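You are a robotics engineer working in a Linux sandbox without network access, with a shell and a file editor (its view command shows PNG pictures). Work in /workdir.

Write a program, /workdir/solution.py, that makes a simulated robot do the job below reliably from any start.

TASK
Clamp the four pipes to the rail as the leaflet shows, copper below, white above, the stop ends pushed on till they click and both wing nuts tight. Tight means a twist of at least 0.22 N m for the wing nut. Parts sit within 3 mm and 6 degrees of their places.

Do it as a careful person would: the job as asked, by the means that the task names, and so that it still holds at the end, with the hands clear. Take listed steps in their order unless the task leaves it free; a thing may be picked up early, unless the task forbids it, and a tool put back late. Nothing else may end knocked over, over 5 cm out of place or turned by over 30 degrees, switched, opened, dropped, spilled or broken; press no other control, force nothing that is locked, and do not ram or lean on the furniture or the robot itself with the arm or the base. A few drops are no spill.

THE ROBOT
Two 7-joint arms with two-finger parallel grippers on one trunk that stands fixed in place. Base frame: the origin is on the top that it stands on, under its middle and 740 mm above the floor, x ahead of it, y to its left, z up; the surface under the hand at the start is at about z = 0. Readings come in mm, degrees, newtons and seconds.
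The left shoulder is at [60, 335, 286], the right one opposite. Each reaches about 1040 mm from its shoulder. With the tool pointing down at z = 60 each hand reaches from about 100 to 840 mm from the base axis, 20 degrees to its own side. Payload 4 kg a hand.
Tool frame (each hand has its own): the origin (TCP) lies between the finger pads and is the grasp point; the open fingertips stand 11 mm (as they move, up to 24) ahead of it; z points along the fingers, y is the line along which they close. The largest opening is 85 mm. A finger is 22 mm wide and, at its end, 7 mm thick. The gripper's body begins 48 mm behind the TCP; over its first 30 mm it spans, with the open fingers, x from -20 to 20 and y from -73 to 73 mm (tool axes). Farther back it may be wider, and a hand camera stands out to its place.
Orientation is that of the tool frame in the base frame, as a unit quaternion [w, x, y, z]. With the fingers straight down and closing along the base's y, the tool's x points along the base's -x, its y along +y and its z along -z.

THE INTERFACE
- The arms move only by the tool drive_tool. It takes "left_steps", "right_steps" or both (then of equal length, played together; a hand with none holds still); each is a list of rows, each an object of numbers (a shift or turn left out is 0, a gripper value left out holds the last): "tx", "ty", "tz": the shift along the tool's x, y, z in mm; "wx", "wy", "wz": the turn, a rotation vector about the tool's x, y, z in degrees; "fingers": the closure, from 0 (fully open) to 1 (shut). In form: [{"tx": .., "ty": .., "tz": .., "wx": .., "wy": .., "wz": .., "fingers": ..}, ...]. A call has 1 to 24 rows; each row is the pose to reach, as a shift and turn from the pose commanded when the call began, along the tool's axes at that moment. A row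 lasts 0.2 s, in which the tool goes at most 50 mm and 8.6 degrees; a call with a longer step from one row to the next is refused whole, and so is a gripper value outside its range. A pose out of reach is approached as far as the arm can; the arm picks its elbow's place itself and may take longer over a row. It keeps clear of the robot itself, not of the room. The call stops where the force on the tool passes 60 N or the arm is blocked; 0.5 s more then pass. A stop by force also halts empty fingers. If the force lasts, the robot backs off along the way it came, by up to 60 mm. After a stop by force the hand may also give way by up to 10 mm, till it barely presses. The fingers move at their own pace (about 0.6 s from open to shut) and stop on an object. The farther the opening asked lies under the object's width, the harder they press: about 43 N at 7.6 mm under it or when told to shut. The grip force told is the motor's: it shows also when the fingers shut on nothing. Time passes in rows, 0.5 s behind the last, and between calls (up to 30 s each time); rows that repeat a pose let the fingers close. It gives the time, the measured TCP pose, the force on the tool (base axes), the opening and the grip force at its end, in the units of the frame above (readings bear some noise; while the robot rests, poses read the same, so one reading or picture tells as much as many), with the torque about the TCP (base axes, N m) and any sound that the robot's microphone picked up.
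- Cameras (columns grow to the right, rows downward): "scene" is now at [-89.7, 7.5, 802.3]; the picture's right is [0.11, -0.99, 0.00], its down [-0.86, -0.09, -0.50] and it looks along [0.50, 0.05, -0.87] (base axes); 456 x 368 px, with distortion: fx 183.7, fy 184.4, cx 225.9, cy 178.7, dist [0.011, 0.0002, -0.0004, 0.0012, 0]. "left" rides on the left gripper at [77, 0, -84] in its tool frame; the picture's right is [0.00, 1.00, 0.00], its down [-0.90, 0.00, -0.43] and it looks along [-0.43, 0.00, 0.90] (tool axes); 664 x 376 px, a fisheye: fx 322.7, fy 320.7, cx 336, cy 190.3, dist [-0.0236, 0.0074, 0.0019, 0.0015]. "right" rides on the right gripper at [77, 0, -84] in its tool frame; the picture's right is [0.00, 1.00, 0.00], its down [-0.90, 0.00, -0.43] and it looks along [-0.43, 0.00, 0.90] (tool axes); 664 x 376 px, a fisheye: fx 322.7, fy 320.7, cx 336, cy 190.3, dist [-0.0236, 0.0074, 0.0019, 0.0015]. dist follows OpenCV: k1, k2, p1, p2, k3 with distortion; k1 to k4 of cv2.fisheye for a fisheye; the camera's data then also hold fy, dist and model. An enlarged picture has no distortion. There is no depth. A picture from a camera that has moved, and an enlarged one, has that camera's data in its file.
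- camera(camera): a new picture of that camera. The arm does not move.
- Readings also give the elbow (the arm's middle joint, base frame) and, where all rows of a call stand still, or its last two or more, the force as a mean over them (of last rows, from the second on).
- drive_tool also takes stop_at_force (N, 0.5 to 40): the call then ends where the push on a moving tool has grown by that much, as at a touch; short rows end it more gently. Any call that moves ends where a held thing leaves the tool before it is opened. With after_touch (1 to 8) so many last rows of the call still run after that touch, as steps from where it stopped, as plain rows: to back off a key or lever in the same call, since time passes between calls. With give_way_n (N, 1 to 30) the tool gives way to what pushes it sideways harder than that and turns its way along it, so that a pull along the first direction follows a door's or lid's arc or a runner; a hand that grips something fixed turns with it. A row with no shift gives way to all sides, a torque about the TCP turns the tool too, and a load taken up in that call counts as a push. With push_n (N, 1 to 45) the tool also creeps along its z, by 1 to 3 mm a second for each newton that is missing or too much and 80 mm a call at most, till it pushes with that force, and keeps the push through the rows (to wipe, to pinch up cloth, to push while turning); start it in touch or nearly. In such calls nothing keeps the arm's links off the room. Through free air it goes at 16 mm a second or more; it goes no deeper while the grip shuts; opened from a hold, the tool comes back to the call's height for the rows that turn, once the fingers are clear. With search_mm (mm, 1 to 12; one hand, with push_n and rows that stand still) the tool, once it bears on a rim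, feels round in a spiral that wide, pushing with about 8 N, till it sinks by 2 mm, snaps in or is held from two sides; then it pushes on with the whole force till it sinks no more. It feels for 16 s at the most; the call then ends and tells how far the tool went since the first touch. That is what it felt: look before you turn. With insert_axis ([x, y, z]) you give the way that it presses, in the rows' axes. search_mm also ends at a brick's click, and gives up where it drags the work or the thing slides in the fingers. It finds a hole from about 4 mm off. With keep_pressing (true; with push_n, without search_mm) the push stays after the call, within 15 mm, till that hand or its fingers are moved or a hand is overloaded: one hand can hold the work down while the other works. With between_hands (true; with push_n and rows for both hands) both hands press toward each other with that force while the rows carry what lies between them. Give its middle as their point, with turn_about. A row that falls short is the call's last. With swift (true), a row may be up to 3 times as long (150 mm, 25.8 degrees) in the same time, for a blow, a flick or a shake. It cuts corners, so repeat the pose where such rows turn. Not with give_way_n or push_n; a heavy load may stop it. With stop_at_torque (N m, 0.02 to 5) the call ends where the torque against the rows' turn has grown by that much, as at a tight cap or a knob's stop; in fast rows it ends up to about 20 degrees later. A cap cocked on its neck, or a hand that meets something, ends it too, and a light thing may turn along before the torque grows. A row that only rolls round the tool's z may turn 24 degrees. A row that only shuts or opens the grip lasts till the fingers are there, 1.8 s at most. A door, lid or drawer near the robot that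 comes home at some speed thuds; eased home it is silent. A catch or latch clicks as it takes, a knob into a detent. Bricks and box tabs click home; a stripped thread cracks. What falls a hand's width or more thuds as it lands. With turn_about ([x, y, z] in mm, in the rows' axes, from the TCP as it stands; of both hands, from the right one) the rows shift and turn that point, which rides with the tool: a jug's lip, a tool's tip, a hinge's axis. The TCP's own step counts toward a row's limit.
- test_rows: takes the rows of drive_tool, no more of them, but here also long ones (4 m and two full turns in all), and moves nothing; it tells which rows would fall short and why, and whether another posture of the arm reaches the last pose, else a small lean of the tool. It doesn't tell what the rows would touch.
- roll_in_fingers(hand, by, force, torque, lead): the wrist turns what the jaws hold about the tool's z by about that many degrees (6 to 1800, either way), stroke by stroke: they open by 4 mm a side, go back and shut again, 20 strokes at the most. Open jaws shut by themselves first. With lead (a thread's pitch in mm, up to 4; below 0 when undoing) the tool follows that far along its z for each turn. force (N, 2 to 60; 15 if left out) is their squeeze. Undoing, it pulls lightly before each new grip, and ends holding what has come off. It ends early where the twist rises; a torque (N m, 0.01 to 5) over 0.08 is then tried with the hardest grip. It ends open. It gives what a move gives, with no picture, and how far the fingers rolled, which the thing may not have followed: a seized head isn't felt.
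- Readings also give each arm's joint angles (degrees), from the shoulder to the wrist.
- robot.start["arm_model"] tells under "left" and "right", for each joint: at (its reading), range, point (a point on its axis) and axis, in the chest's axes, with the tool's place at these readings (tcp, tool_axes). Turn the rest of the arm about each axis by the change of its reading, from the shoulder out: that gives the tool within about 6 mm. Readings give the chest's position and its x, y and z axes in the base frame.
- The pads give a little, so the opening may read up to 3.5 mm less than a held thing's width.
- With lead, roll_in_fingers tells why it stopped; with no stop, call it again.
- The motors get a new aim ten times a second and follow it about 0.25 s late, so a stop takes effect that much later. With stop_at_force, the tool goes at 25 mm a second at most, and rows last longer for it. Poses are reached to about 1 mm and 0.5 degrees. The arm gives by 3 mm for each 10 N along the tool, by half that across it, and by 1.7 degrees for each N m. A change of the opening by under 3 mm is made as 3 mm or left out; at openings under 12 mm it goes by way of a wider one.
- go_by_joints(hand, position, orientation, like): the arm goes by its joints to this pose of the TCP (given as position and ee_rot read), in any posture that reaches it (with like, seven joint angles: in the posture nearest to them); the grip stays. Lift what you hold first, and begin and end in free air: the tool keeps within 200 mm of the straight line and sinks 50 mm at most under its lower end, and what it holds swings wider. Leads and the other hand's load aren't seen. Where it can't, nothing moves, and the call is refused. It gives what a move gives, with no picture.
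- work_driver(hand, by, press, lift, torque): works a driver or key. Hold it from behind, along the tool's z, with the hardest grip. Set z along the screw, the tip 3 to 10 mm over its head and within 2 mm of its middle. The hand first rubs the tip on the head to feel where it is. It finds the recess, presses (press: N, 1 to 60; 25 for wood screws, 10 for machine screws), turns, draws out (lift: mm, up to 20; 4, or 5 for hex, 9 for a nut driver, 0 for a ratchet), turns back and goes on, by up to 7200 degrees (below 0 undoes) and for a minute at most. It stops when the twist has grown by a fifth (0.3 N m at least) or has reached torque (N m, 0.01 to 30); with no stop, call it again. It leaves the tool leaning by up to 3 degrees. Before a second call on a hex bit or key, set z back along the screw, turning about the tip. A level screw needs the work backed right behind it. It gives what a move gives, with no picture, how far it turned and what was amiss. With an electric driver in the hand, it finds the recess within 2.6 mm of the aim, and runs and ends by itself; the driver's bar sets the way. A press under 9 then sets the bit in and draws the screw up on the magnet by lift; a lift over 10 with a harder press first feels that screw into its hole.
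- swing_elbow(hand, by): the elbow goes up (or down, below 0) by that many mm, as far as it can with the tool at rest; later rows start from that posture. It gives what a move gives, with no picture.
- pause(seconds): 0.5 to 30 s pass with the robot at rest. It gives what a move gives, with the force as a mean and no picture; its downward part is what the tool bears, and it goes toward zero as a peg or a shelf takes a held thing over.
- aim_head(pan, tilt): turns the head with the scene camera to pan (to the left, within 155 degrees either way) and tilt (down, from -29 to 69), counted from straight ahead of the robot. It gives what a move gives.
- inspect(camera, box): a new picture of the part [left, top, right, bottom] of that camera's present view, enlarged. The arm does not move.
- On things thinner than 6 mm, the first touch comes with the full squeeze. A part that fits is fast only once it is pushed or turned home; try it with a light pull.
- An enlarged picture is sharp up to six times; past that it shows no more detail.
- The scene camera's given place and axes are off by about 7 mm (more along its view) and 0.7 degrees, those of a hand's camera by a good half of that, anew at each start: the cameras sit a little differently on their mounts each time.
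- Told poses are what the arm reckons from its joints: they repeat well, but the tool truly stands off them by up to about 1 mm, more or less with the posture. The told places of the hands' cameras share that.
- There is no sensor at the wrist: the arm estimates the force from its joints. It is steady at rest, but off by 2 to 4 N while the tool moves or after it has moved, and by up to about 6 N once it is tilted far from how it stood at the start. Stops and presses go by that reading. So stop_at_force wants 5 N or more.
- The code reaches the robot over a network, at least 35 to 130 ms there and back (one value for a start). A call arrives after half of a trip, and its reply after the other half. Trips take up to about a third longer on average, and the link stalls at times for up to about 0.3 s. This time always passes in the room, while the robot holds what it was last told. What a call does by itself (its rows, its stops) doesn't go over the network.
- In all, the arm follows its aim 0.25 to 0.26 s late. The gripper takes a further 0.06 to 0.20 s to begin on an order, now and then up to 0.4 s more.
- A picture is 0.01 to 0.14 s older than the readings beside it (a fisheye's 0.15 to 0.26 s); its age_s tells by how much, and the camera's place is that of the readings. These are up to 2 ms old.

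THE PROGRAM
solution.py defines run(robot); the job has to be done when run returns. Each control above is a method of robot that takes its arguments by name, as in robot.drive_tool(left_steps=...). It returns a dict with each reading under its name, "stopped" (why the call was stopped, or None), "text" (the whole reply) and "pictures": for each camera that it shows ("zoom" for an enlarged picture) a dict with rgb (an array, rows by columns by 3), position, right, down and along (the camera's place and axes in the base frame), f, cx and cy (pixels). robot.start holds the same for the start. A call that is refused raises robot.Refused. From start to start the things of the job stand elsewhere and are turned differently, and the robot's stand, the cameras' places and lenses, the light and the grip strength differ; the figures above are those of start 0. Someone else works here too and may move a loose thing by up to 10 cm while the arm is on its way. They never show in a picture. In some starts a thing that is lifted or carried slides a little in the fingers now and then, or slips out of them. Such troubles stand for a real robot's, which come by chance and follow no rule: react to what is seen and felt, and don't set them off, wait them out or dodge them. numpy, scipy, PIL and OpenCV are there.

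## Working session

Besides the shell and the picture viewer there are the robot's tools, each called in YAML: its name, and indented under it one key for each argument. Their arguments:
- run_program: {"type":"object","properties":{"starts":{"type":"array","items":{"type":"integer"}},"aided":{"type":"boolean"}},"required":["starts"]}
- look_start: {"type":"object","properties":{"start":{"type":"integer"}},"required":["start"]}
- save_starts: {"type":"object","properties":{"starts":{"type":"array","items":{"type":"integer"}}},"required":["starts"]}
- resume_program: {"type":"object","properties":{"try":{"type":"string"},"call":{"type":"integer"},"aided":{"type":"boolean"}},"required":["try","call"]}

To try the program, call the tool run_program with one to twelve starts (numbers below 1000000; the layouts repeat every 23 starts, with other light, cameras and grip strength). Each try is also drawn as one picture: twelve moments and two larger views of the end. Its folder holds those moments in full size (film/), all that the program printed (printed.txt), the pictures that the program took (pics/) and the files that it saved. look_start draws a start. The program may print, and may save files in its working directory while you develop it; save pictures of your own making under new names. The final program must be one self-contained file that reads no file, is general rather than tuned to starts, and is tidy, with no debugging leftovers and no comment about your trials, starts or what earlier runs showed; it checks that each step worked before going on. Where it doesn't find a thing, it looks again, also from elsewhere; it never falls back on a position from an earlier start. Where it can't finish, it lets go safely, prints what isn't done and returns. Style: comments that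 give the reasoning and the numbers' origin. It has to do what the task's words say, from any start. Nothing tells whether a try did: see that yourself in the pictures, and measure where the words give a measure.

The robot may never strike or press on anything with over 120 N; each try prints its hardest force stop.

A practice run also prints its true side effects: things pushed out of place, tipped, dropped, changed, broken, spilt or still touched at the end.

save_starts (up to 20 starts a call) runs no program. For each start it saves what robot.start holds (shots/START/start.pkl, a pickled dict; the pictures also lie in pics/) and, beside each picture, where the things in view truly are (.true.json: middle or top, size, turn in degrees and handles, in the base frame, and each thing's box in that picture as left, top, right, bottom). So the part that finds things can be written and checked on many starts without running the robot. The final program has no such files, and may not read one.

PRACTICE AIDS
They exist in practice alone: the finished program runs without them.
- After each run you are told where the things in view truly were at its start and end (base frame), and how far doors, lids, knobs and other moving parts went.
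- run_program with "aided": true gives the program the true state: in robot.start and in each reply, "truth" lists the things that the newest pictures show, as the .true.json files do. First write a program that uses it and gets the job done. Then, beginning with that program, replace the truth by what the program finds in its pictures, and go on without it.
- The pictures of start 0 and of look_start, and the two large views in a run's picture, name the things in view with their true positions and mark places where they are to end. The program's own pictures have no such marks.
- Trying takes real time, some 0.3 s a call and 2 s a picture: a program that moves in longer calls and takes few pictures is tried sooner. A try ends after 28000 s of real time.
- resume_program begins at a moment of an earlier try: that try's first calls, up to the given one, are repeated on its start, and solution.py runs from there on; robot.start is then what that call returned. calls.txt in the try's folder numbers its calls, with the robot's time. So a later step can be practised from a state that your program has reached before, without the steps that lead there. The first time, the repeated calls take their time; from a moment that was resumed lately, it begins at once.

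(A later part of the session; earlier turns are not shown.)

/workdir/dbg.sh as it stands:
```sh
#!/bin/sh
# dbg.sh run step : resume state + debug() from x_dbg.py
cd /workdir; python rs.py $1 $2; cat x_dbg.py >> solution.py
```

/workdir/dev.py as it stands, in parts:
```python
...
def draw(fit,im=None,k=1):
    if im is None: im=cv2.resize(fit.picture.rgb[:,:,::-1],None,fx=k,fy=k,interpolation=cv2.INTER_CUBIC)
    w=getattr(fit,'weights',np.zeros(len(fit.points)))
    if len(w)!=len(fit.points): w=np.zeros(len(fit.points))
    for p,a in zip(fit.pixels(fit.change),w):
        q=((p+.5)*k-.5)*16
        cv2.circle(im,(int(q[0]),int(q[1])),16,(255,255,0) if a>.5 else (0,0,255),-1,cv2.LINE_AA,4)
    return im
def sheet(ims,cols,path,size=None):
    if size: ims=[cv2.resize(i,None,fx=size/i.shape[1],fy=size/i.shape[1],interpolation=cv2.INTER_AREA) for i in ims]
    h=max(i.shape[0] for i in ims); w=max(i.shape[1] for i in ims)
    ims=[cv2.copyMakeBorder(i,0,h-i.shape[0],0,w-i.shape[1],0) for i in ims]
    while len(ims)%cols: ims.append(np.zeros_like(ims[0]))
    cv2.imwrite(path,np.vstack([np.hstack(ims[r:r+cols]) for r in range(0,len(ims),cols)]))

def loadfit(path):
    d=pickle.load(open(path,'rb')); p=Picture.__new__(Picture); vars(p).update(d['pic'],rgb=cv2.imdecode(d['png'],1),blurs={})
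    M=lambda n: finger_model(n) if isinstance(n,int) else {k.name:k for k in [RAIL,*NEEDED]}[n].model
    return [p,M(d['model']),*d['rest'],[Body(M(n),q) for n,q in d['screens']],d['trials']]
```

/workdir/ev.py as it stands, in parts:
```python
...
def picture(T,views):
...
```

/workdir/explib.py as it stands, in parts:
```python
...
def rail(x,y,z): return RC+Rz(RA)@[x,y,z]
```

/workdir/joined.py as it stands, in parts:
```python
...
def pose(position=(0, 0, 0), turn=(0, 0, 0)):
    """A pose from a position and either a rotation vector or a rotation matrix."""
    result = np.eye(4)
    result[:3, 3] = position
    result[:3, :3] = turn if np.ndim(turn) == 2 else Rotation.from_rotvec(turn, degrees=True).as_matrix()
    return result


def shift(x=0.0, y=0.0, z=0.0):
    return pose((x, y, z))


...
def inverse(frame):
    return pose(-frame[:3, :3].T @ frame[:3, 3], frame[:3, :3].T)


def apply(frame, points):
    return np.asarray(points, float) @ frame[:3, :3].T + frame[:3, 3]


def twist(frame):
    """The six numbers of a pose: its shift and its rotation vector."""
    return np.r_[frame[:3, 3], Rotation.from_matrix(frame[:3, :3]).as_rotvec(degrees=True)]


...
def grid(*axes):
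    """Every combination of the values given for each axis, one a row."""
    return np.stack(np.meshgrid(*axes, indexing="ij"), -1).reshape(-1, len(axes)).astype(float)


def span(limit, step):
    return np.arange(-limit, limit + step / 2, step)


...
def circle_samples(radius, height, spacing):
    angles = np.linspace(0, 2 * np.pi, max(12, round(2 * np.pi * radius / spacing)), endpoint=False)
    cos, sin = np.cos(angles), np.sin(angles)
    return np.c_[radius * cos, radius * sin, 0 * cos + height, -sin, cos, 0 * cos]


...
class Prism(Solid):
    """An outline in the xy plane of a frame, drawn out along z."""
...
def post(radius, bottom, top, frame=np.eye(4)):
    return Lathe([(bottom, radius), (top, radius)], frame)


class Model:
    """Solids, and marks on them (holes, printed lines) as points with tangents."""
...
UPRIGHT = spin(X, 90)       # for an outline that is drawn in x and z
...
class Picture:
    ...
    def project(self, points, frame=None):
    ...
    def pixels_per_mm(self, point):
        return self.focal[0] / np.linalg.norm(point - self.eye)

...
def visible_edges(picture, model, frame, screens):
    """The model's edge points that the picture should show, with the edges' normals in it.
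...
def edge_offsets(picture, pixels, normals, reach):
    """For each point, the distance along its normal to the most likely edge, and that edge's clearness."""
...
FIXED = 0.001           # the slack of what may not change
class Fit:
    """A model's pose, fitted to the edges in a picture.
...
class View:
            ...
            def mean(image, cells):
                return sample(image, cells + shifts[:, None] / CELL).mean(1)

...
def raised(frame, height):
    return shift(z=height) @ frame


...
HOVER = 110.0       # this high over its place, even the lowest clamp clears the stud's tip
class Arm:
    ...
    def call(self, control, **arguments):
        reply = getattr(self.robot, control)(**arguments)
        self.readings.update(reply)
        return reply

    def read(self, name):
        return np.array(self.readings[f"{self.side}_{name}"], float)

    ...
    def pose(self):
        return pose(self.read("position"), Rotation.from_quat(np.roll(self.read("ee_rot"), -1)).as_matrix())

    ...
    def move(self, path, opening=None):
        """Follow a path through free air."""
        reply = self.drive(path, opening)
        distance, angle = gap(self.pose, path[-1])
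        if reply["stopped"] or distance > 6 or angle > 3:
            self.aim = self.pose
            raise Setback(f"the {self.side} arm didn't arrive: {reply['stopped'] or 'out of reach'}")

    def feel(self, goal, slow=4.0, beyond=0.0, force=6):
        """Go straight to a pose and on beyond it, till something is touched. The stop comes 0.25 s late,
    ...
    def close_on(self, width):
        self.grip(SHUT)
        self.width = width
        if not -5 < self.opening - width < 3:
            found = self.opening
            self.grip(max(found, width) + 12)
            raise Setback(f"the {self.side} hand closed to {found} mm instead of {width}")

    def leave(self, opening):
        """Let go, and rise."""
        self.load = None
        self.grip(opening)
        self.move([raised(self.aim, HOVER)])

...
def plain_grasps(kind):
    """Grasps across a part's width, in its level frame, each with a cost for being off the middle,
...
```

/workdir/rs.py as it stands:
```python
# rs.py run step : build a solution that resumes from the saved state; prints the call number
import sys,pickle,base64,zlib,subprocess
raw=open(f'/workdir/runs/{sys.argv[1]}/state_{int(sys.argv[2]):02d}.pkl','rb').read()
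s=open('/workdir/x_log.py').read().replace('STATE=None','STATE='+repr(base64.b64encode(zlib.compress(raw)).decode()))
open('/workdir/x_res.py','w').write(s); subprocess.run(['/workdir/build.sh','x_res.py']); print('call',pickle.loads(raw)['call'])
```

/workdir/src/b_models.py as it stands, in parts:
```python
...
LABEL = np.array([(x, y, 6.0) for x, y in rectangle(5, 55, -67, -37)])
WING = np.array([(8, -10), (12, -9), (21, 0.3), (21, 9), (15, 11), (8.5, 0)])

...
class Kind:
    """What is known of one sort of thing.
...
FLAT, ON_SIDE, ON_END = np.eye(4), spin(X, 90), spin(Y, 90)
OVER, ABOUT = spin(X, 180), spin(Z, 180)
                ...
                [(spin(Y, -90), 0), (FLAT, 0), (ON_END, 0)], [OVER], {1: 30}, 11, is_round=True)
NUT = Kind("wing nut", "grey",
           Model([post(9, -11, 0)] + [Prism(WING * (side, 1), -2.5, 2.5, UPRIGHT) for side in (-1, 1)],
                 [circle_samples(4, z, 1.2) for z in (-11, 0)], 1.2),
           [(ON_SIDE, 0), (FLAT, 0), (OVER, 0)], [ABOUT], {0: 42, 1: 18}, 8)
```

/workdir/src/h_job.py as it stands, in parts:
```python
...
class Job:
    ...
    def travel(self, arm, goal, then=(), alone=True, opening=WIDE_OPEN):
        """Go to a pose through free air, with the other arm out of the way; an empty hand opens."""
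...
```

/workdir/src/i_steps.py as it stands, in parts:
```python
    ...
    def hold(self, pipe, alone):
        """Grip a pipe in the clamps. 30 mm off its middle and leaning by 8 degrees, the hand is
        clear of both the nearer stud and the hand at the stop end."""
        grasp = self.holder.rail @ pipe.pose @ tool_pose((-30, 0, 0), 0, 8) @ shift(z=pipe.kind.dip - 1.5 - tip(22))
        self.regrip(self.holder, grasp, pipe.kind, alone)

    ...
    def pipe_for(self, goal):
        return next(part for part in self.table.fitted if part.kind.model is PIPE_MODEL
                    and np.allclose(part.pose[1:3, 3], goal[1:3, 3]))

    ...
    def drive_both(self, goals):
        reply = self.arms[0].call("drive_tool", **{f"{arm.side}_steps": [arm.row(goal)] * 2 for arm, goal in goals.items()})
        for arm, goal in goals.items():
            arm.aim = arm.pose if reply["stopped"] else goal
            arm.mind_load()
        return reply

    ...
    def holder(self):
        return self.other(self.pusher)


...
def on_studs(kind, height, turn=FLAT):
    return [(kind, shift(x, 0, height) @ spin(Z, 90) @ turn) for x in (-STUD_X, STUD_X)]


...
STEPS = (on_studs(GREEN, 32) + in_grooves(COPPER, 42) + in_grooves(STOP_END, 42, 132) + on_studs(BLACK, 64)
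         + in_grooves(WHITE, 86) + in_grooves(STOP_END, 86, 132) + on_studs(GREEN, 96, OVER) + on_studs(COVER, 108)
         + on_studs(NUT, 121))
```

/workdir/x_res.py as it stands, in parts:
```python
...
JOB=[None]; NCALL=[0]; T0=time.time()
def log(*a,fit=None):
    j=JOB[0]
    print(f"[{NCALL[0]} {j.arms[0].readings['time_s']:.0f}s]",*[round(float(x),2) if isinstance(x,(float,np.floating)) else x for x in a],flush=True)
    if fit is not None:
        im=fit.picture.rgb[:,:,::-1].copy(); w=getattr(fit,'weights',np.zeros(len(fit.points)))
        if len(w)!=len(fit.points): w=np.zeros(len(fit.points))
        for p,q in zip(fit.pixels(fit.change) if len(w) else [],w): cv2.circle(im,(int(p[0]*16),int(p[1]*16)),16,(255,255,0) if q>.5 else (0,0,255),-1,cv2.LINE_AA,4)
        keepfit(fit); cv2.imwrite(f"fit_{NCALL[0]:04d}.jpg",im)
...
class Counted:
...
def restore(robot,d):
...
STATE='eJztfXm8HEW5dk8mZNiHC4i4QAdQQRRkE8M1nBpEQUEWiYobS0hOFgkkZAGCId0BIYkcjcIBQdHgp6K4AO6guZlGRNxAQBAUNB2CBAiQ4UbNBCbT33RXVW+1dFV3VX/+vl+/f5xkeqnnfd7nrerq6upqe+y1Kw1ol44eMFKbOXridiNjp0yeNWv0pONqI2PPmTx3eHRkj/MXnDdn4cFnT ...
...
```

View /tmp/m.png

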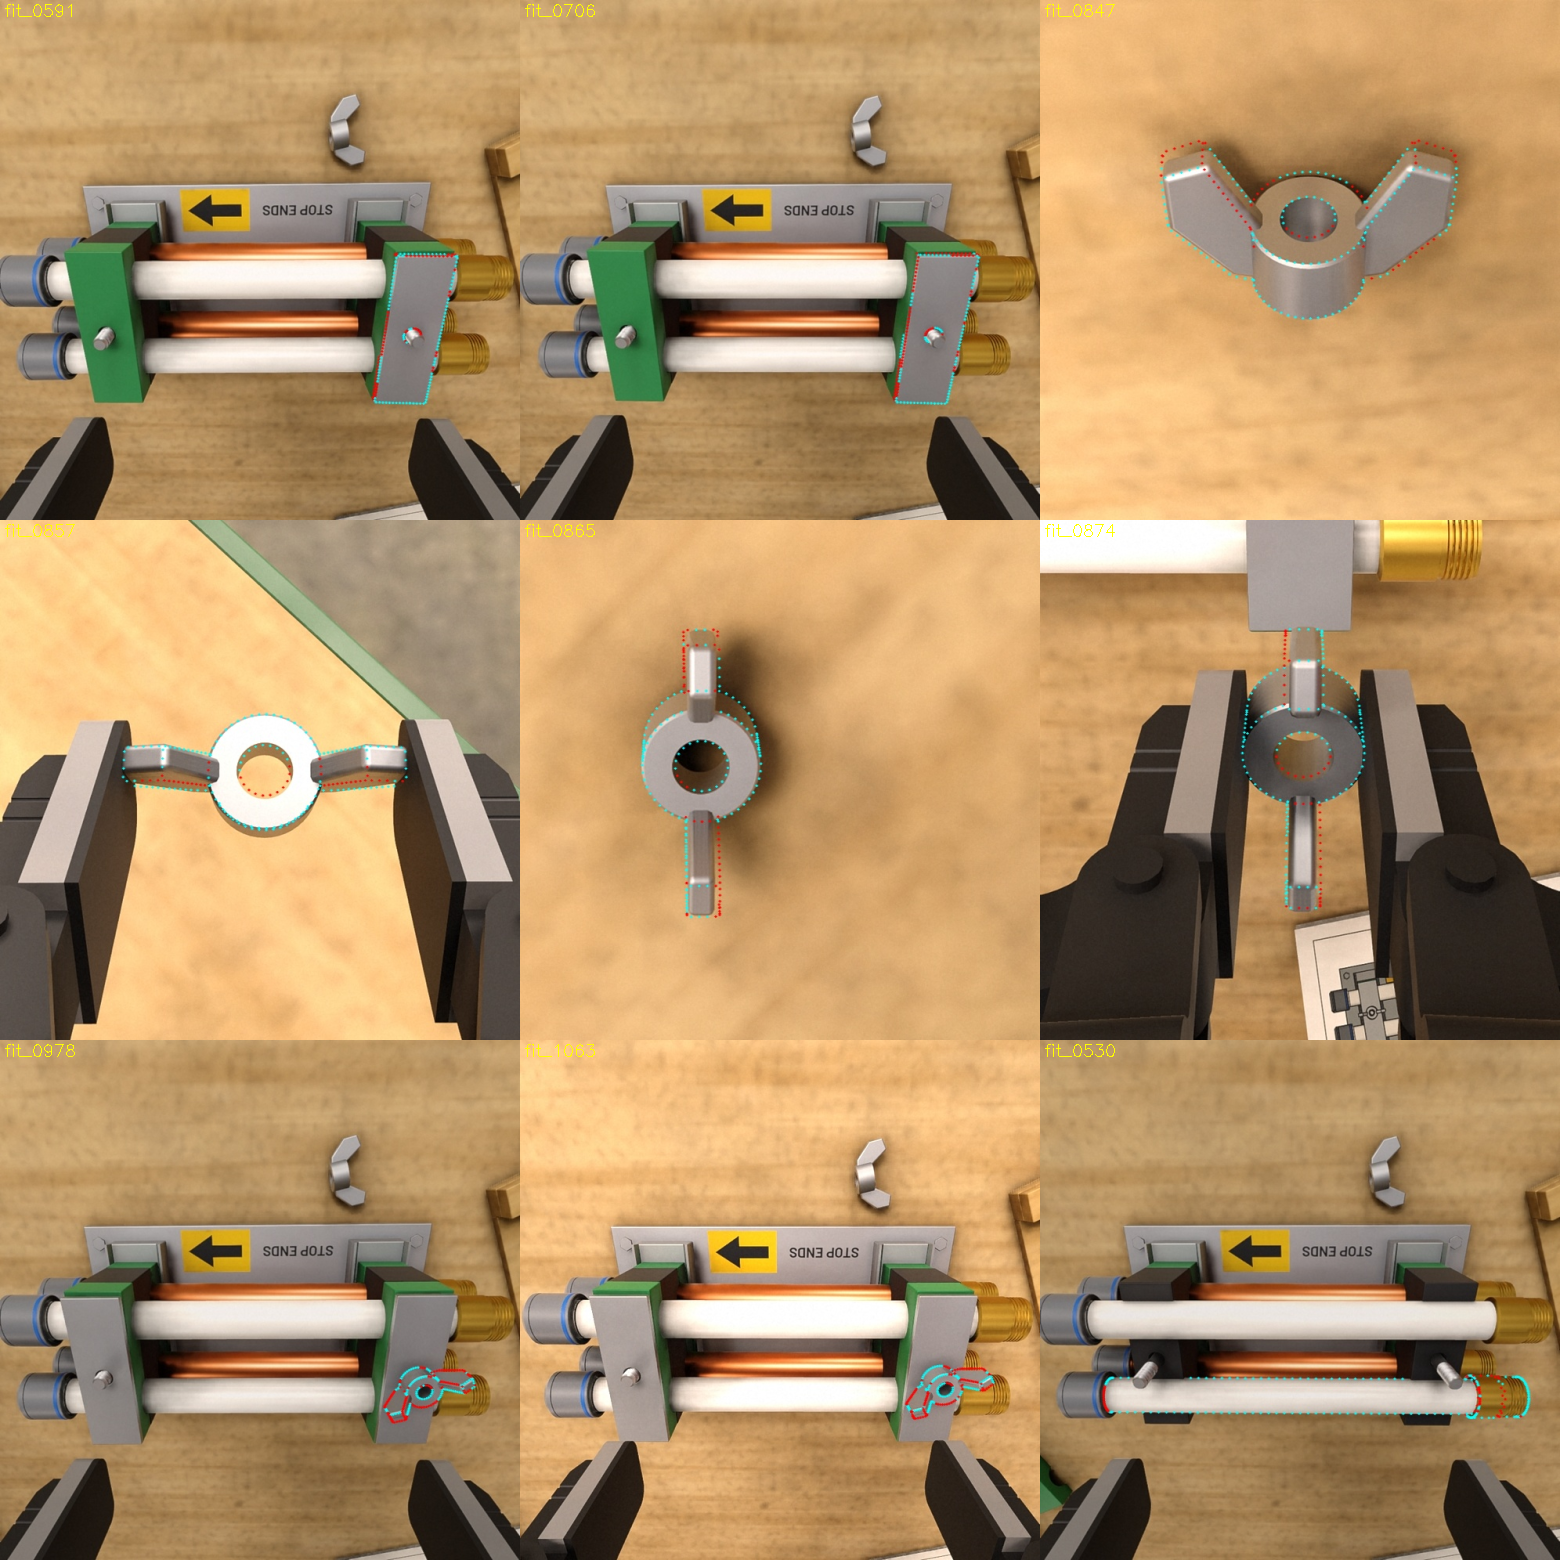

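```bash
cd /workdir
cat > nutfit.py <<'E'
from dev import *
fs=[loadfit(f'runs/030_start0/fit_{n:04d}.pkl') for n in (847,857,865,874)]
ims=[]
for a in fs:
    p=a[0]; c=p.project(a[2][:3,3]); s=p.pixels_per_mm(a[2][:3,3]); r=int(26*s)
    im=cv2.getRectSubPix(np.ascontiguousarray(p.rgb[:,:,::-1]),(2*r,2*r),tuple(c)); print(s,p.rgb.shape); ims.append(cv2.resize(im,(760,760),interpolation=cv2.INTER_CUBIC))
sheet(ims,2,'/tmp/m.png')
E
python nutfit.py
```

```text
7.559678329709237 (664, 664, 3)
8.230594872082353 (664, 664, 3)
8.353138724855649 (664, 664, 3)
8.762496807886517 (664, 664, 3)
```

View /tmp/m.png

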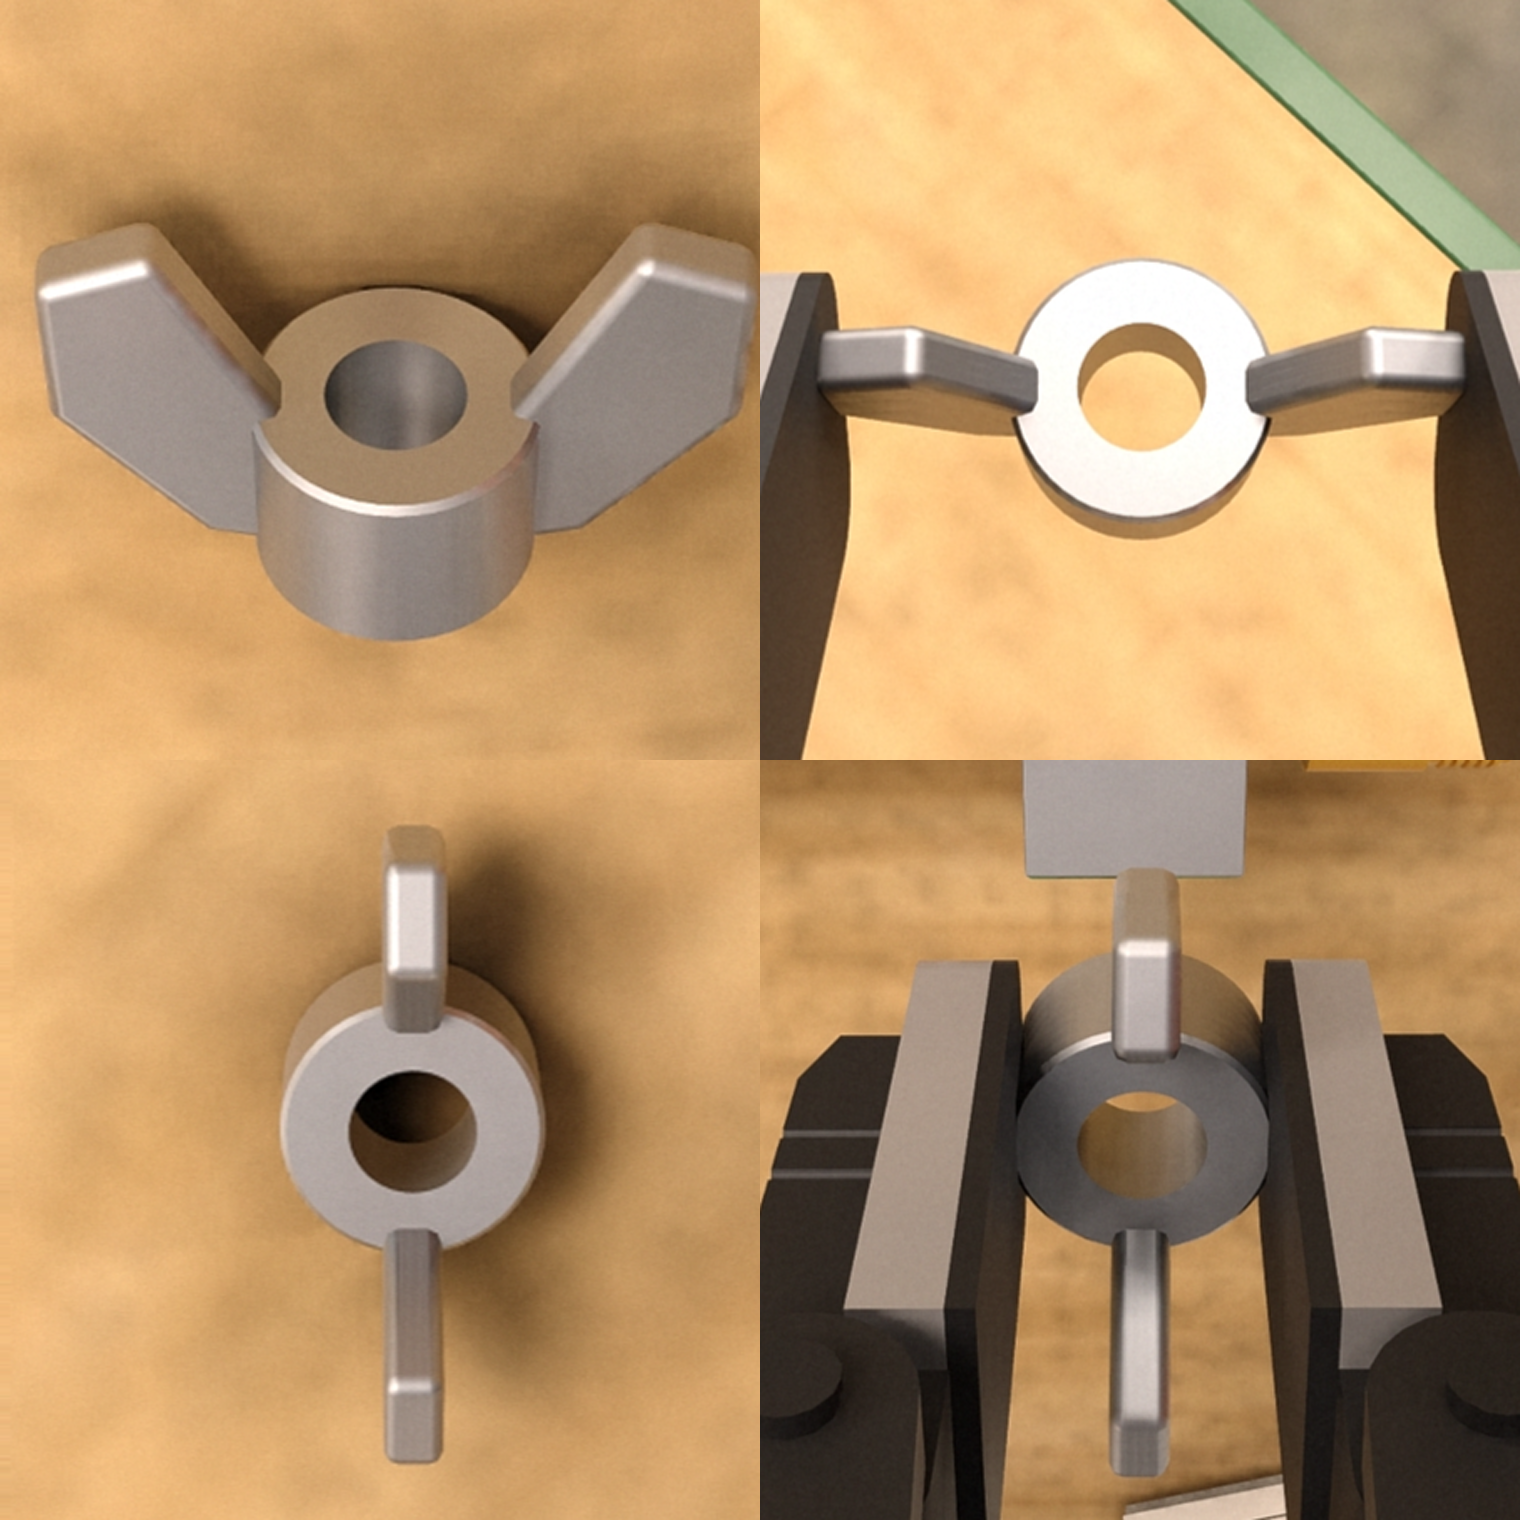

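```bash
cd /workdir; cat > nutfit.py <<'E'
from dev import *
from scipy.optimize import minimize
fs=[loadfit(f'runs/030_start0/fit_{n:04d}.pkl') for n in (847,857,865,874)]
def mk(p):
    r,h,hole,t=p[:4]; W=np.array(p[4:]).reshape(-1,2)
    return Model([post(r,-h,0)]+[Prism(W*(s,1),-t,t,UPRIGHT) for s in (-1,1)],[circle_samples(hole,z,1.2) for z in (-h,0)],1.2)
p=np.array([8.9,11,4.15,1.9, 8,-10, 12,-9, 20.7,0.3, 20.7,8.5, 15,10.3, 7.3,0])
def fits(p):
    m=mk(p); out=[]
    for i,a in enumerate(fs):
        pic,_,g,ab,sl,sc,tr=a
        if i in (1,3): sl=[3,.7,3,FIXED,5,FIXED]
        out.append(Fit(pic,m,g,ab,sl,sc,tr if i in (1,3) else grid(span(3,1),span(3,1),[0],[0],[0],span(4,2))) if i else Fit(pic,m,g,ab,sl,sc,tr))
    return out
def score(p,poses):
    m=mk(p); tot=0
    for a,P in zip(fs,poses):
        pts,nrm=visible_edges(a[0],m,P,a[5]); px=a[0].project(apply(P,pts)); s=a[0].pixels_per_mm(P[:3,3])
        o,c=edge_offsets(a[0],px,nrm,1.0*s); tot+=(c*np.exp(-(o/s/.3)**2)).mean()
    return -tot
for it in range(4):
    F=fits(p); print([ (round(f.support,2),f.change) for f in F]); poses=[f.pose for f in F]
    if it<1: poses=[F[0].pose,F[1].pose,F[2].pose,F[3].pose]
    best=score(p,poses)
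    for step in (.4,.2,.1):
        for i in range(len(p)):
            for d in (-1,1):
                while True:
                    q=p.copy(); q[i]+=d*step; s=score(q,poses)
                    if s<best-1e-4: p,best=q,s
                    else: break
    print(best,p)
F=fits(p); print([ (round(f.support,2),f.change) for f in F])
ims=[]
for f in F:
    im=draw(f,k=2); c=f.picture.project(f.pose[:3,3])*2; r=int(26*f.scale*2); ims.append(cv2.resize(cv2.getRectSubPix(im,(2*r,2*r),tuple(c)),(700,700),interpolation=cv2.INTER_AREA))
sheet(ims,2,'/tmp/m.png')
E
time python nutfit.py
```

```text
[(np.float32(0.92), array([-0.1 , -1.34, -0.  ,  0.  ,  0.  ,  0.7 ])), (np.float32(0.98), array([-1.99,  0.14,  2.14, -0.  , -0.38,  0.  ])), (np.float32(0.96), array([ 0.69, -2.22,  0.  , -0.  , -0.  ,  0.07])), (np.float32(0.94), array([-1.08,  0.03,  0.98, -0.  , -0.33,  0.  ]))]
-3.022684554038179 [ 8.8  11.2   4.35  1.9   7.6  -9.7  11.8  -9.   20.9   0.3  20.7   8.9  14.2  10.    7.2  -0.1 ]
[(np.float32(0.97), array([-0.18, -1.36, -0.  , -0.  ,  0.  ,  0.36])), (np.float32(0.99), array([-1.83,  0.15,  1.87, -0.  , -0.28,  0.  ])), (np.float32(0.97), array([ 0.64, -2.18,  0.  , -0.  , -0.  ,  0.17])), (np.float32(0.98), array([-0.76,  0.07,  0.49, -0.  , -0.45,  0.  ]))]
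-3.092108187326348 [ 8.8  11.2   4.35  1.9   7.4  -9.9  11.7  -9.   20.9   0.3  20.7   8.6  14.    9.9   7.2  -0.1 ]
[(np.float32(0.97), array([-0.17, -1.34, -0.  , -0.  ,  0.  ,  0.44])), (np.float32(0.99), array([-1.64,  0.14,  1.61, -0.  , -0.32,  0.  ])), (np.float32(0.98), array([ 0.62, -2.18,  0.  , -0.  , -0.  ,  0.17])), (np.float32(0.97), array([-0.77,  0.08,  0.47, -0.  , -0.42,  0.  ]))]
-3.0956070141062466 [ 8.8  11.2   4.35  1.9   7.5  -9.9  11.8  -9.   20.9   0.3  20.7   8.6  14.   10.1   7.2  -0.1 ]
[(np.float32(0.97), array([-0.19, -1.37, -0.  , -0.  ,  0.  ,  0.42])), (np.float32(0.99), array([-1.69,  0.14,  1.66, -0.  , -0.21,  0.  ])), (np.float32(0.98), array([ 0.62, -2.19,  0.  , -0.  , -0.  ,  0.17])), (np.float32(0.98), array([-0.72,  0.07,  0.43, -0.  , -0.55,  0.  ]))]
-3.0976623006049313 [ 8.8  11.2   4.35  1.9   7.4  -9.6  11.4  -9.2  20.9   0.3  20.8   8.6  14.   10.1   7.2  -0.2 ]
[(np.float32(0.96), array([-0.21, -1.38, -0.  , -0.  ,  0.  ,  0.43])), (np.float32(0.99), array([-1.77,  0.14,  1.78, -0.  , -0.27,  0.  ])), (np.float32(0.98), array([ 0.62, -2.19,  0.  , -0.  , -0.  ,  0.17])), (np.float32(0.98), array([-0.82,  0.07,  0.52, -0.  , -0.43,  0.  ]))]
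real	0m5.996s
user	0m6.027s
sys	0m0.145s
```

View /tmp/m.png

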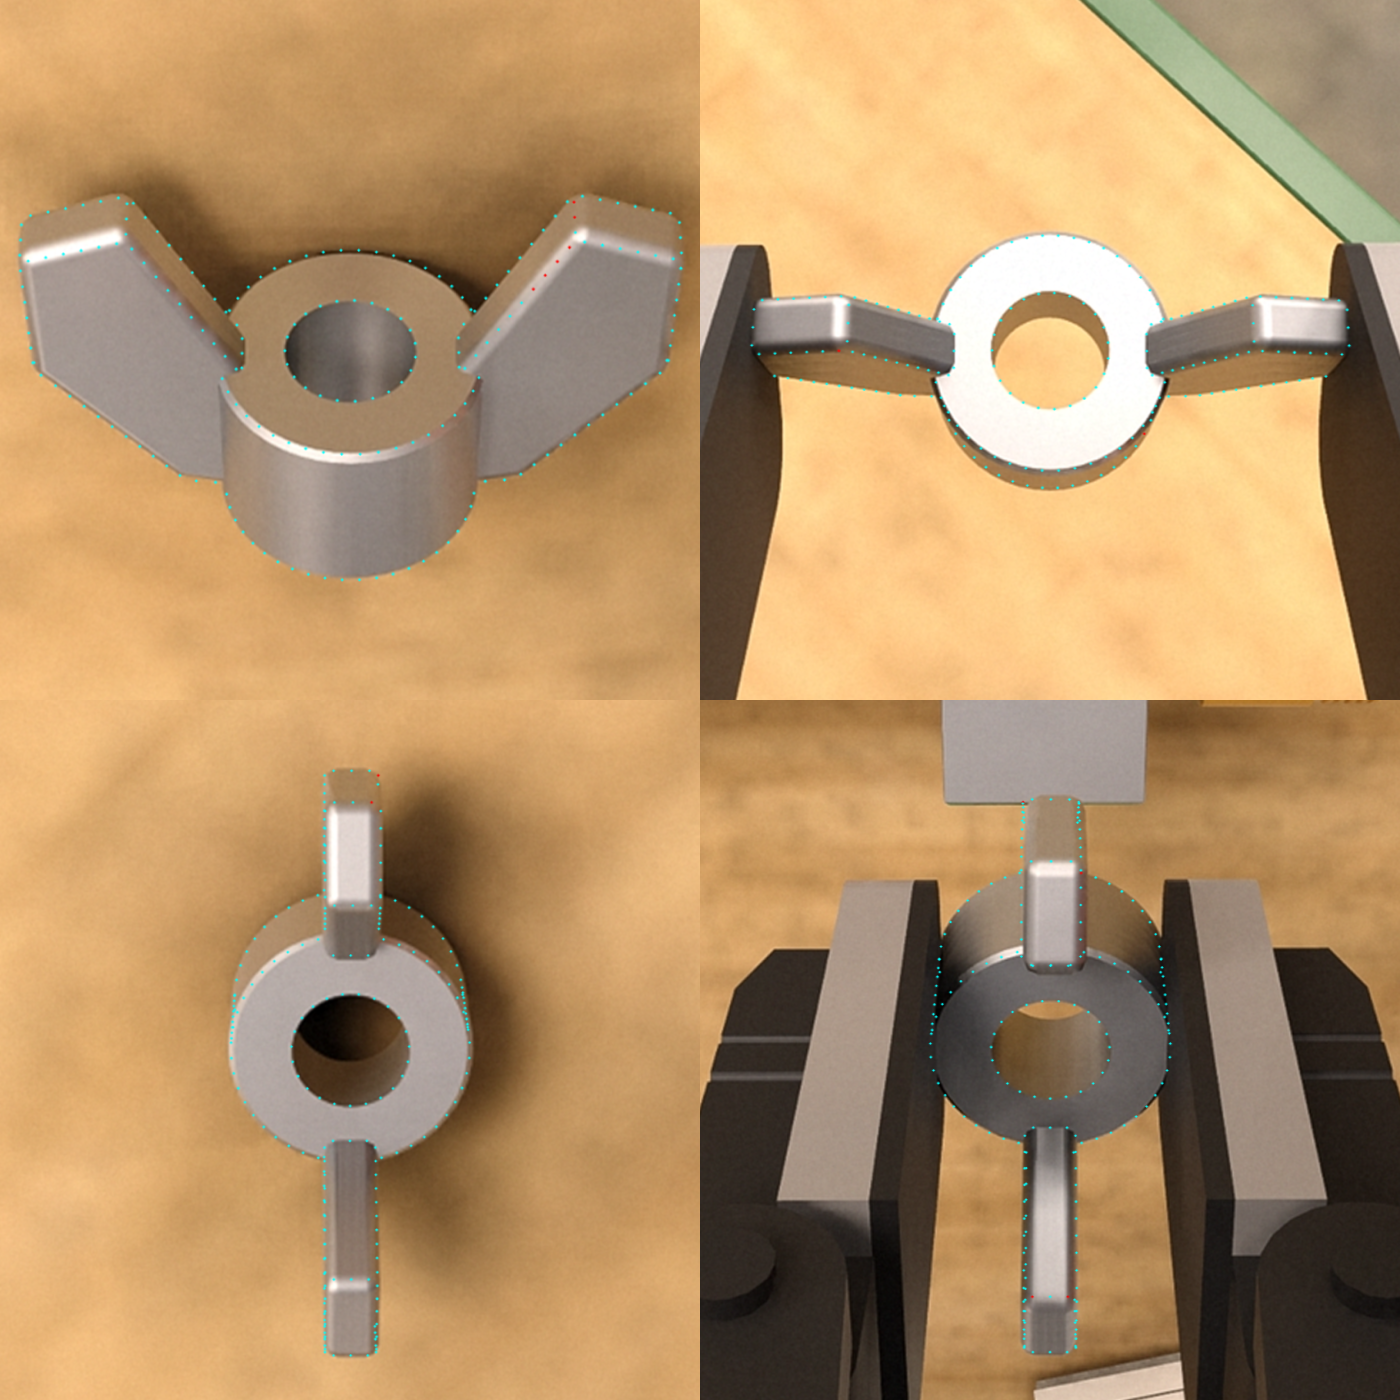

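```bash
cd /workdir; python - <<'E'
import re
s=open('src/b_models.py').read()
s=s.replace("WING = np.array([(8, -10), (12, -9), (21, 0.3), (21, 9), (15, 11), (8.5, 0)])","WING = np.array([(7.5, -7), (11.6, -6.3), (20.6, 3), (20.5, 11.2), (14, 12.7), (7.2, 2.7)])")
s=s.replace('''NUT = Kind("wing nut", "grey",
           Model([post(9, -11, 0)] + [Prism(WING * (side, 1), -2.5, 2.5, UPRIGHT) for side in (-1, 1)],
                 [circle_samples(4, z, 1.2) for z in (-11, 0)], 1.2),
           [(ON_SIDE, 0), (FLAT, 0), (OVER, 0)], [ABOUT], {0: 42, 1: 18}, 8)''','''# A nut's middle is that of a grip along its axis, in which one finger lies between the wings.
NUT = Kind("wing nut", "grey",
           Model([post(8.85, -8.3, 2.7)] + [Prism(WING * (side, 1), -1.9, 1.9, UPRIGHT) for side in (-1, 1)],
                 [circle_samples(4.3, 2.7, 1.2)], 1.2),
           [(ON_SIDE, 0), (FLAT, 0), (OVER, 0)], [ABOUT], {0: 42, 1: 18, 2: 17}, 5.3)''')
open('src/b_models.py','w').write(s)
s=open('src/i_steps.py').read()
s=s.replace("on_studs(NUT, 121)","on_studs(NUT, 118.3)")
open('src/i_steps.py','w').write(s)
E
cat x_dbg.py; cat > x_dbg.py <<'E'

def debug(robot):
    import base64,zlib
    robot=Counted(robot); d=pickle.loads(zlib.decompress(base64.b64decode(STATE))); JOB[0]=job=restore(robot,d)
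    kind,goal=STEPS[10]; arm,holder=job.pusher,job.holder; way=-arm.rail[:3,0]
    grasp=arm.rail@goal@next(plain_grasps(kind))[1]
    for drop in (0,70,120):
        job.travel(arm, raised(grasp, HOVER), then=[grasp], opening=38, alone=drop==0)
        if drop==0: job.hold(job.pipe_for(goal),alone=False)
        if drop:
            r=arm.call("swing_elbow",hand=arm.side,by=-drop); print(r['text'][:150])
        log('posture',arm.read('joint angles'),arm.read('elbow'),holder.read('joint angles'),twist(inverse(arm.aim)@arm.pose))
        arm.move([raised(grasp,40)]); arm.feel(grasp,force=8); arm.close_on(30)
        home,g,p0=holder.pose,holder.aim,arm.pose
        log('posture',arm.read('joint angles'),arm.read('elbow'))
        for _ in range(16):
            reply=job.drive_both({arm:shift(*way*3.5)@arm.aim,holder:shift(*way*(way@(home-holder.pose)[:3,3]))@holder.aim})
            push=-way@arm.read('wrist_force')
            log(' push',push,way@holder.read('wrist_force'),twist(inverse(p0)@arm.pose),twist(inverse(home)@holder.pose),reply['stopped'])
            if push>48 or reply['stopped']: break
        job.drive_both({arm:grasp,holder:g})
        arm.leave(38)
    holder.leave(32)
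E
./dbg.sh 030_start0 11
```

```text
def debug(robot):
    import base64,zlib; robot=Counted(robot); JOB[0]=job=restore(robot,pickle.loads(zlib.decompress(base64.b64decode(STATE))))
    L,R=job.arms; rail=L.rail; up=45
    for pp in (0,-8):
      for y in (25,):
        cap=rail@shift(132,y,42+up)
        job.travel(L,cap@tool_pose((0,0,13),0,pp),opening=30)
        print('left',pp,y,L.read('joint angles'),L.chain.cost(L.aim))
        for x,facing,pitch in ((-30,0,0),(-45,0,0),(-15,0,0),(0,0,15),(-15,0,10),(15,0,15),(15,0,30),(-30,180,0),(0,180,-15),(0,180,-30),(-15,180,-15)):
            g=rail@shift(0,y,42+up)@tool_pose((x,0,13),facing,pitch)
            hv=raised(g,110)
            try: p=job.route(R,hv,[g],34); ok=True
            except OutOfReach: ok=False
            print('  ',x,facing,pitch,ok,R.chain.cost(g),clearance(Body(hand_model(34),g).points,[Body(hand_model(30),L.aim)]))
1924 solution.py
call 465
```

resume_program:
  try: "030_start0"
  call: 465

```text
start 0: the program ran to its end; ended at 827 s after 72 calls; force stops 0; side effects: none; picture: runs/031_start0/film.png
truly, at the start (base frame, mm): green clamp half middle [205.0, 333.0, 10.0], turned 32.0 degrees; black middle clamp middle [217.0, -49.0, 22.0], turned 135.0 degrees; green clamp half middle [130.0, 1.0, 10.0], turned 160.0 degrees; clamp cover plate middle [318.0, 222.0, 16.0], turned 112.0 degrees; green clamp half middle [233.0, 76.0, 10.0], turned 139.0 degrees; black middle clamp middle [279.0, -191.0, 22.0], turned 153.0 degrees; green clamp half middle [107.0, 99.0, 10.0], turned 121.0 degrees; clamp cover plate middle [293.0, 285.0, 16.0], turned 112.0 degrees; copper pipe length middle [592.0, -220.0, 25.0], turned 161.0 degrees; copper pipe length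 middle [649.0, -239.0, 25.0], turned 161.0 degrees; white pipe length middle [706.0, -259.0, 25.0], turned 161.0 degrees; white pipe length middle [762.0, -278.0, 25.0], turned 161.0 degrees; wing nut middle [456.0, 177.0, 9.0], turned 128.0 degrees; wing nut middle [532.0, -48.0, 9.0], turned 58.0 degrees; pipe stop end middle [437.0, 79.0, 14.0], turned -179.0 degrees; pipe stop end middle [542.0, 88.0, 14.0], turned 120.0 degrees
truly, at the end (base frame, mm): green clamp half middle [357.0, -18.0, 32.0], turned 135.0 degrees; black middle clamp middle [357.0, -18.0, 64.0], turned 135.0 degrees; green clamp half middle [130.0, 1.0, 10.0], turned 160.0 degrees; clamp cover plate middle [318.0, 222.0, 16.0], turned 112.0 degrees; green clamp half middle [477.0, -138.0, 32.0], turned 135.0 degrees; black middle clamp middle [477.0, -139.0, 64.0], turned 135.0 degrees; green clamp half middle [107.0, 99.0, 10.0], turned 121.0 degrees; clamp cover plate middle [293.0, 285.0, 16.0], turned 112.0 degrees; copper pipe length middle [436.0, -61.0, 42.0], turned 45.0 degrees; copper pipe length middle [400.0, -96.0, 42.0], turned 45.0 degrees; white pipe length middle [436.0, -62.0, 86.0], turned 45.0 degrees; white pipe length middle [397.0, -94.0, 86.0], turned 45.0 degrees; wing nut middle [456.0, 177.0, 9.0], turned 128.0 degrees; wing nut middle [532.0, -48.0, 9.0], turned 58.0 degrees; pipe stop end middle [342.0, 32.0, 42.0], turned -135.0 degrees; pipe stop end middle [306.0, -3.0, 42.0], turned 45.0 degrees
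[ 1.95  1.32 -5.11  0.42  3.58  0.75] None
   !! 509 drive_tool None stopped in row 2 (right hand): the arm was blocked; the commanded pose is now the measured one
[509 794s]  push 1.27 0.92 [ 5.73 -1.05  1.7   0.49 -5.41  0.56] [ 1.33  1.33 -4.42  0.57  3.64  0.74] stopped in row 2 (right hand): the arm was blocked; the commanded pose is now the measured one
[513 799s]   elbow 64.26 [ 24.8  22.4 -29.7 101.4  13.   59.4 -14.5] [-0.44  0.16  0.33  0.21  0.14 -0.13]
time_s: 802.8
left_position: [341.2, 33.6, 208.3]
left_ee_rot: [0.001, 0.925, -0.381, -0.001]
left_wrist_force: [1.0, 1.2, 1.3]
left_moment: [-0.25, 0
[516 803s] posture [ -0.2  49.9 -86.9 100.3  50.5  81.  -50.9] [377.9 343.  562. ] [ 38.8  37.3  18.5  97.2 -23.5  52.3 -53.5] [ 0.01 -0.15  0.17 -0.29 -0.15 -0.06]
[519 808s] posture [  3.1  58.4 -77.3 109.   62.2  69.7 -58.6] [415.1 321.  512. ]
[520 809s]  push 4.52 3.96 [ 2.12  0.29  0.5   0.17 -0.19 -0.  ] [ 2.31  0.06 -0.32  0.15  0.06 -0.01] None
[521 810s]  push 8.62 8.77 [ 3.39  0.44  0.4   0.12 -0.3  -0.  ] [ 3.08  0.27 -0.42  0.2   0.17  0.09] None
[522 811s]  push 14.13 13.22 [ 4.24  0.01  0.9   0.31 -0.75  0.15] [ 3.65  0.2  -1.    0.18  0.43  0.09] None
[523 812s]  push 20.14 18.38 [ 5.02 -0.19  0.99  0.29 -1.11  0.15] [ 4.08  0.42 -1.46  0.28  0.64  0.19] None
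[524 813s]  push 26.15 24.82 [ 5.31 -0.19  1.19  0.31 -1.37  0.4 ] [ 3.91  0.49 -2.25  0.35  1.11  0.3 ] None
[525 814s]  push 33.22 31.89 [ 5.87 -0.33  1.29  0.47 -1.56  0.4 ] [ 4.33  0.42 -2.81  0.42  1.21  0.55] None
[526 815s]  push 38.88 37.19 [ 6.08 -0.4   1.49  0.51 -2.07  0.51] [ 4.26  0.98 -3.3   0.49  1.68  0.65] None
[527 816s]  push 41.84 41.86 [ 6.23 -0.26  1.79  0.36 -2.75  0.3 ] [ 3.76  0.56 -3.84  0.41  2.09  0.65] None
[528 817s]  push 42.13 43.35 [ 5.65  1.15  2.    0.24 -3.32  0.29] [ 3.    1.62 -3.64  0.26  2.64  0.52] None
[529 818s]  push 42.34 44.06 [ 5.72  1.36  2.3   0.09 -4.    0.04] [ 2.45  1.98 -4.06  0.26  3.26  0.3 ] None
[530 819s]  push 41.14 44.2 [ 4.52  1.43  2.2   0.06 -4.98 -0.07] [ 0.5   1.7  -3.7   0.19  3.41  0.26] None
[531 820s]  push 41.63 45.05 [ 4.59  1.5   2.2   0.05 -5.6  -0.07] [ 0.25  1.7  -3.46  0.34  3.47  0.25] None
   !! 532 drive_tool None stopped in row 2 (left hand): the arm was blocked; the commanded pose is now the measured one
[532 821s]  push 0.49 1.21 [ 4.38  1.43  2.2   0.04 -6.22 -0.03] [ 0.02  1.35 -3.53  0.38  3.58  0.15] stopped in row 2 (left hand): the arm was blocked; the commanded pose is now the measured one
```

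```bash
cd /workdir; head -48 runs/031_start0/printed.txt | cut -c1-200
```

```text
[474 753s] posture [ 35.6  20.4 -14.3 101.4   5.6  58.9  -7. ] [181.  249.9 681.1] [ 38.8  37.3  18.7  97.4 -24.   52.3 -53. ] [-0.29  0.14 -0.39 -0.2   0.01 -0.01]
[477 758s] posture [ 37.9  30.7 -11.9 110.3   9.7  40.1 -10.7] [232.  202.9 648. ]
[478 759s]  push 4.66 2.83 [ 1.34 -0.21 -0.1  -0.04 -0.11  0.  ] [ 1.53  0.21  0.19  0.04  0.11 -0.  ] None
[479 760s]  push 8.12 6.72 [ 2.55  0.14 -0.1  -0.03 -0.36  0.  ] [ 2.61  0.2  -0.27 -0.02  0.25  0.  ] None
[480 761s]  push 12.86 11.03 [ 3.61 -0.21  0.2   0.1  -0.66 -0.1 ] [ 3.19  0.13 -0.66  0.13  0.32 -0.01] None
[481 762s]  push 18.73 15.98 [ 3.89 -0.35  0.3   0.07 -1.02  0.  ] [ 3.32  0.19 -1.28  0.07  0.47 -0.01] None
[482 763s]  push 24.46 20.29 [ 4.31 -0.5   0.3   0.15 -1.43  0.05] [ 3.21  0.33 -2.07  0.26  0.89  0.24] None
[483 764s]  push 29.48 25.24 [ 4.67 -0.57  0.49  0.17 -1.68  0.15] [ 3.23  0.4  -2.38  0.25  1.14  0.24] None
[484 765s]  push 31.18 29.84 [ 4.74 -0.78  0.8   0.23 -2.45  0.15] [ 2.88  0.55 -2.84  0.34  1.36  0.34] None
[485 766s]  push 30.61 32.81 [ 4.24 -0.85  0.8   0.32 -3.11  0.31] [ 2.3   0.62 -2.45  0.4   1.47  0.54] None
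[486 767s]  push 30.76 34.65 [ 2.62 -0.92  0.9   0.44 -4.03  0.31] [ 0.39  0.49 -1.77  0.35  1.61  0.7 ] None
[487 768s]  push 31.4 34.79 [ 2.55 -0.99  1.    0.33 -4.6   0.31] [ 0.06  0.42 -1.62  0.34  1.61  0.59] None
   !! 488 drive_tool None stopped in row 2 (left hand): the arm was blocked; the commanded pose is now the measured one
[488 769s]  push 1.06 0.85 [ 2.12 -0.7   0.9   0.36 -5.11  0.31] [-0.39  0.85 -1.76  0.34  1.62  0.55] stopped in row 2 (left hand): the arm was blocked; the commanded pose is now the measured one
time_s: 776.3
left_position: [341.7, 33.3, 208.2]
left_ee_rot: [0.001, 0.924, -0.382, 0.0]
left_wrist_force: [0.5, 2.4, 0.7]
left_moment: [-0.35, 0.07
[494 776s] posture [  1.7  39.4 -73.1 100.5  39.8  71.1 -40.4] [322.  331.8 615.1] [ 39.   37.2  18.7  97.5 -23.8  52.  -53.4] [ 0.18 -0.13  0.47 -0.11  0.04  0.03]
[497 781s] posture [  7.5  47.3 -62.5 109.4  51.1  57.  -49.1] [364.  299.1 575. ]
[498 782s]  push 3.74 2.62 [ 2.4  -0.28  0.   -0.04 -0.11 -0.  ] [ 2.38  0.13 -0.32  0.    0.    0.  ] None
[499 783s]  push 8.2 7.78 [ 3.61 -0.07  0.3   0.06 -0.15  0.11] [ 3.49  0.05 -1.08  0.09  0.21 -0.01] None
[500 784s]  push 14.35 12.16 [ 4.1  -0.14  0.4   0.1  -0.66  0.11] [ 3.66  0.05 -1.91  0.12  0.57  0.1 ] None
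[501 785s]  push 20.15 17.25 [ 4.17 -0.35  0.5   0.18 -1.07  0.26] [ 3.53  0.68 -2.4   0.26  0.89  0.24] None
[502 786s]  push 27.64 23.54 [ 4.53 -0.42  0.6   0.2  -1.32  0.26] [ 3.63  0.54 -2.72  0.2   1.04  0.2 ] None
[503 787s]  push 33.23 29.13 [ 5.09 -0.7   0.6   0.17 -1.68  0.51] [ 3.48  0.75 -3.3   0.25  1.41  0.56] None
[504 788s]  push 39.87 34.01 [ 5.45 -0.91  0.8   0.31 -2.24  0.51] [ 3.58  0.61 -3.62  0.35  1.61  0.7 ] None
[505 789s]  push 42.63 39.1 [ 5.59 -1.34  1.3   0.5  -2.69  0.62] [ 3.15  0.68 -4.16  0.53  2.04  0.79] None
[506 790s]  push 44.55 41.93 [ 5.8  -1.69  1.5   0.64 -3.24  0.66] [ 2.98  0.82 -4.34  0.46  2.45  0.9 ] None
[507 791s]  push 44.26 43.7 [ 6.15 -1.48  1.6   0.68 -3.75  0.62] [ 2.91  0.96 -4.84  0.46  3.06  0.8 ] None
[508 792s]  push 44.55 45.05 [ 6.01 -1.48  1.8   0.74 -4.52  0.66] [ 1.95  1.32 -5.11  0.42  3.58  0.75] None
   !! 509 drive_tool None stopped in row 2 (right hand): the arm was blocked; the commanded pose is now the measured one
[509 794s]  push 1.27 0.92 [ 5.73 -1.05  1.7   0.49 -5.41  0.56] [ 1.33  1.33 -4.42  0.57  3.64  0.74] stopped in row 2 (right hand): the arm was blocked; the commanded pose is now the measured one
[513 799s]   elbow 64.26 [ 24.8  22.4 -29.7 101.4  13.   59.4 -14.5] [-0.44  0.16  0.33  0.21  0.14 -0.13]
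time_s: 802.8
left_position: [341.2, 33.6, 208.3]
left_ee_rot: [0.001, 0.925, -0.381, -0.001]
left_wrist_force: [1.0, 1.2, 1.3]
left_moment: [-0.25, 0
[516 803s] posture [ -0.2  49.9 -86.9 100.3  50.5  81.  -50.9] [377.9 343.  562. ] [ 38.8  37.3  18.5  97.2 -23.5  52.3 -53.5] [ 0.01 -0.15  0.17 -0.29 -0.15 -0.06]
[519 808s] posture [  3.1  58.4 -77.3 109.   62.2  69.7 -58.6] [415.1 321.  512. ]
[520 809s]  push 4.52 3.96 [ 2.12  0.29  0.5   0.17 -0.19 -0.  ] [ 2.31  0.06 -0.32  0.15  0.06 -0.01] None
[521 810s]  push 8.62 8.77 [ 3.39  0.44  0.4   0.12 -0.3  -0.  ] [ 3.08  0.27 -0.42  0.2   0.17  0.09] None
[522 811s]  push 14.13 13.22 [ 4.24  0.01  0.9   0.31 -0.75  0.15] [ 3.65  0.2  -1.    0.18  0.43  0.09] None
[523 812s]  push 20.14 18.38 [ 5.02 -0.19  0.99  0.29 -1.11  0.15] [ 4.08  0.42 -1.46  0.28  0.64  0.19] None
[524 813s]  push 26.15 24.82 [ 5.31 -0.19  1.19  0.31 -1.37  0.4 ] [ 3.91  0.49 -2.25  0.35  1.11  0.3 ] None
[525 814s]  push 33.22 31.89 [ 5.87 -0.33  1.29  0.47 -1.56  0.4 ] [ 4.33  0.42 -2.81  0.42  1.21  0.55] None
```

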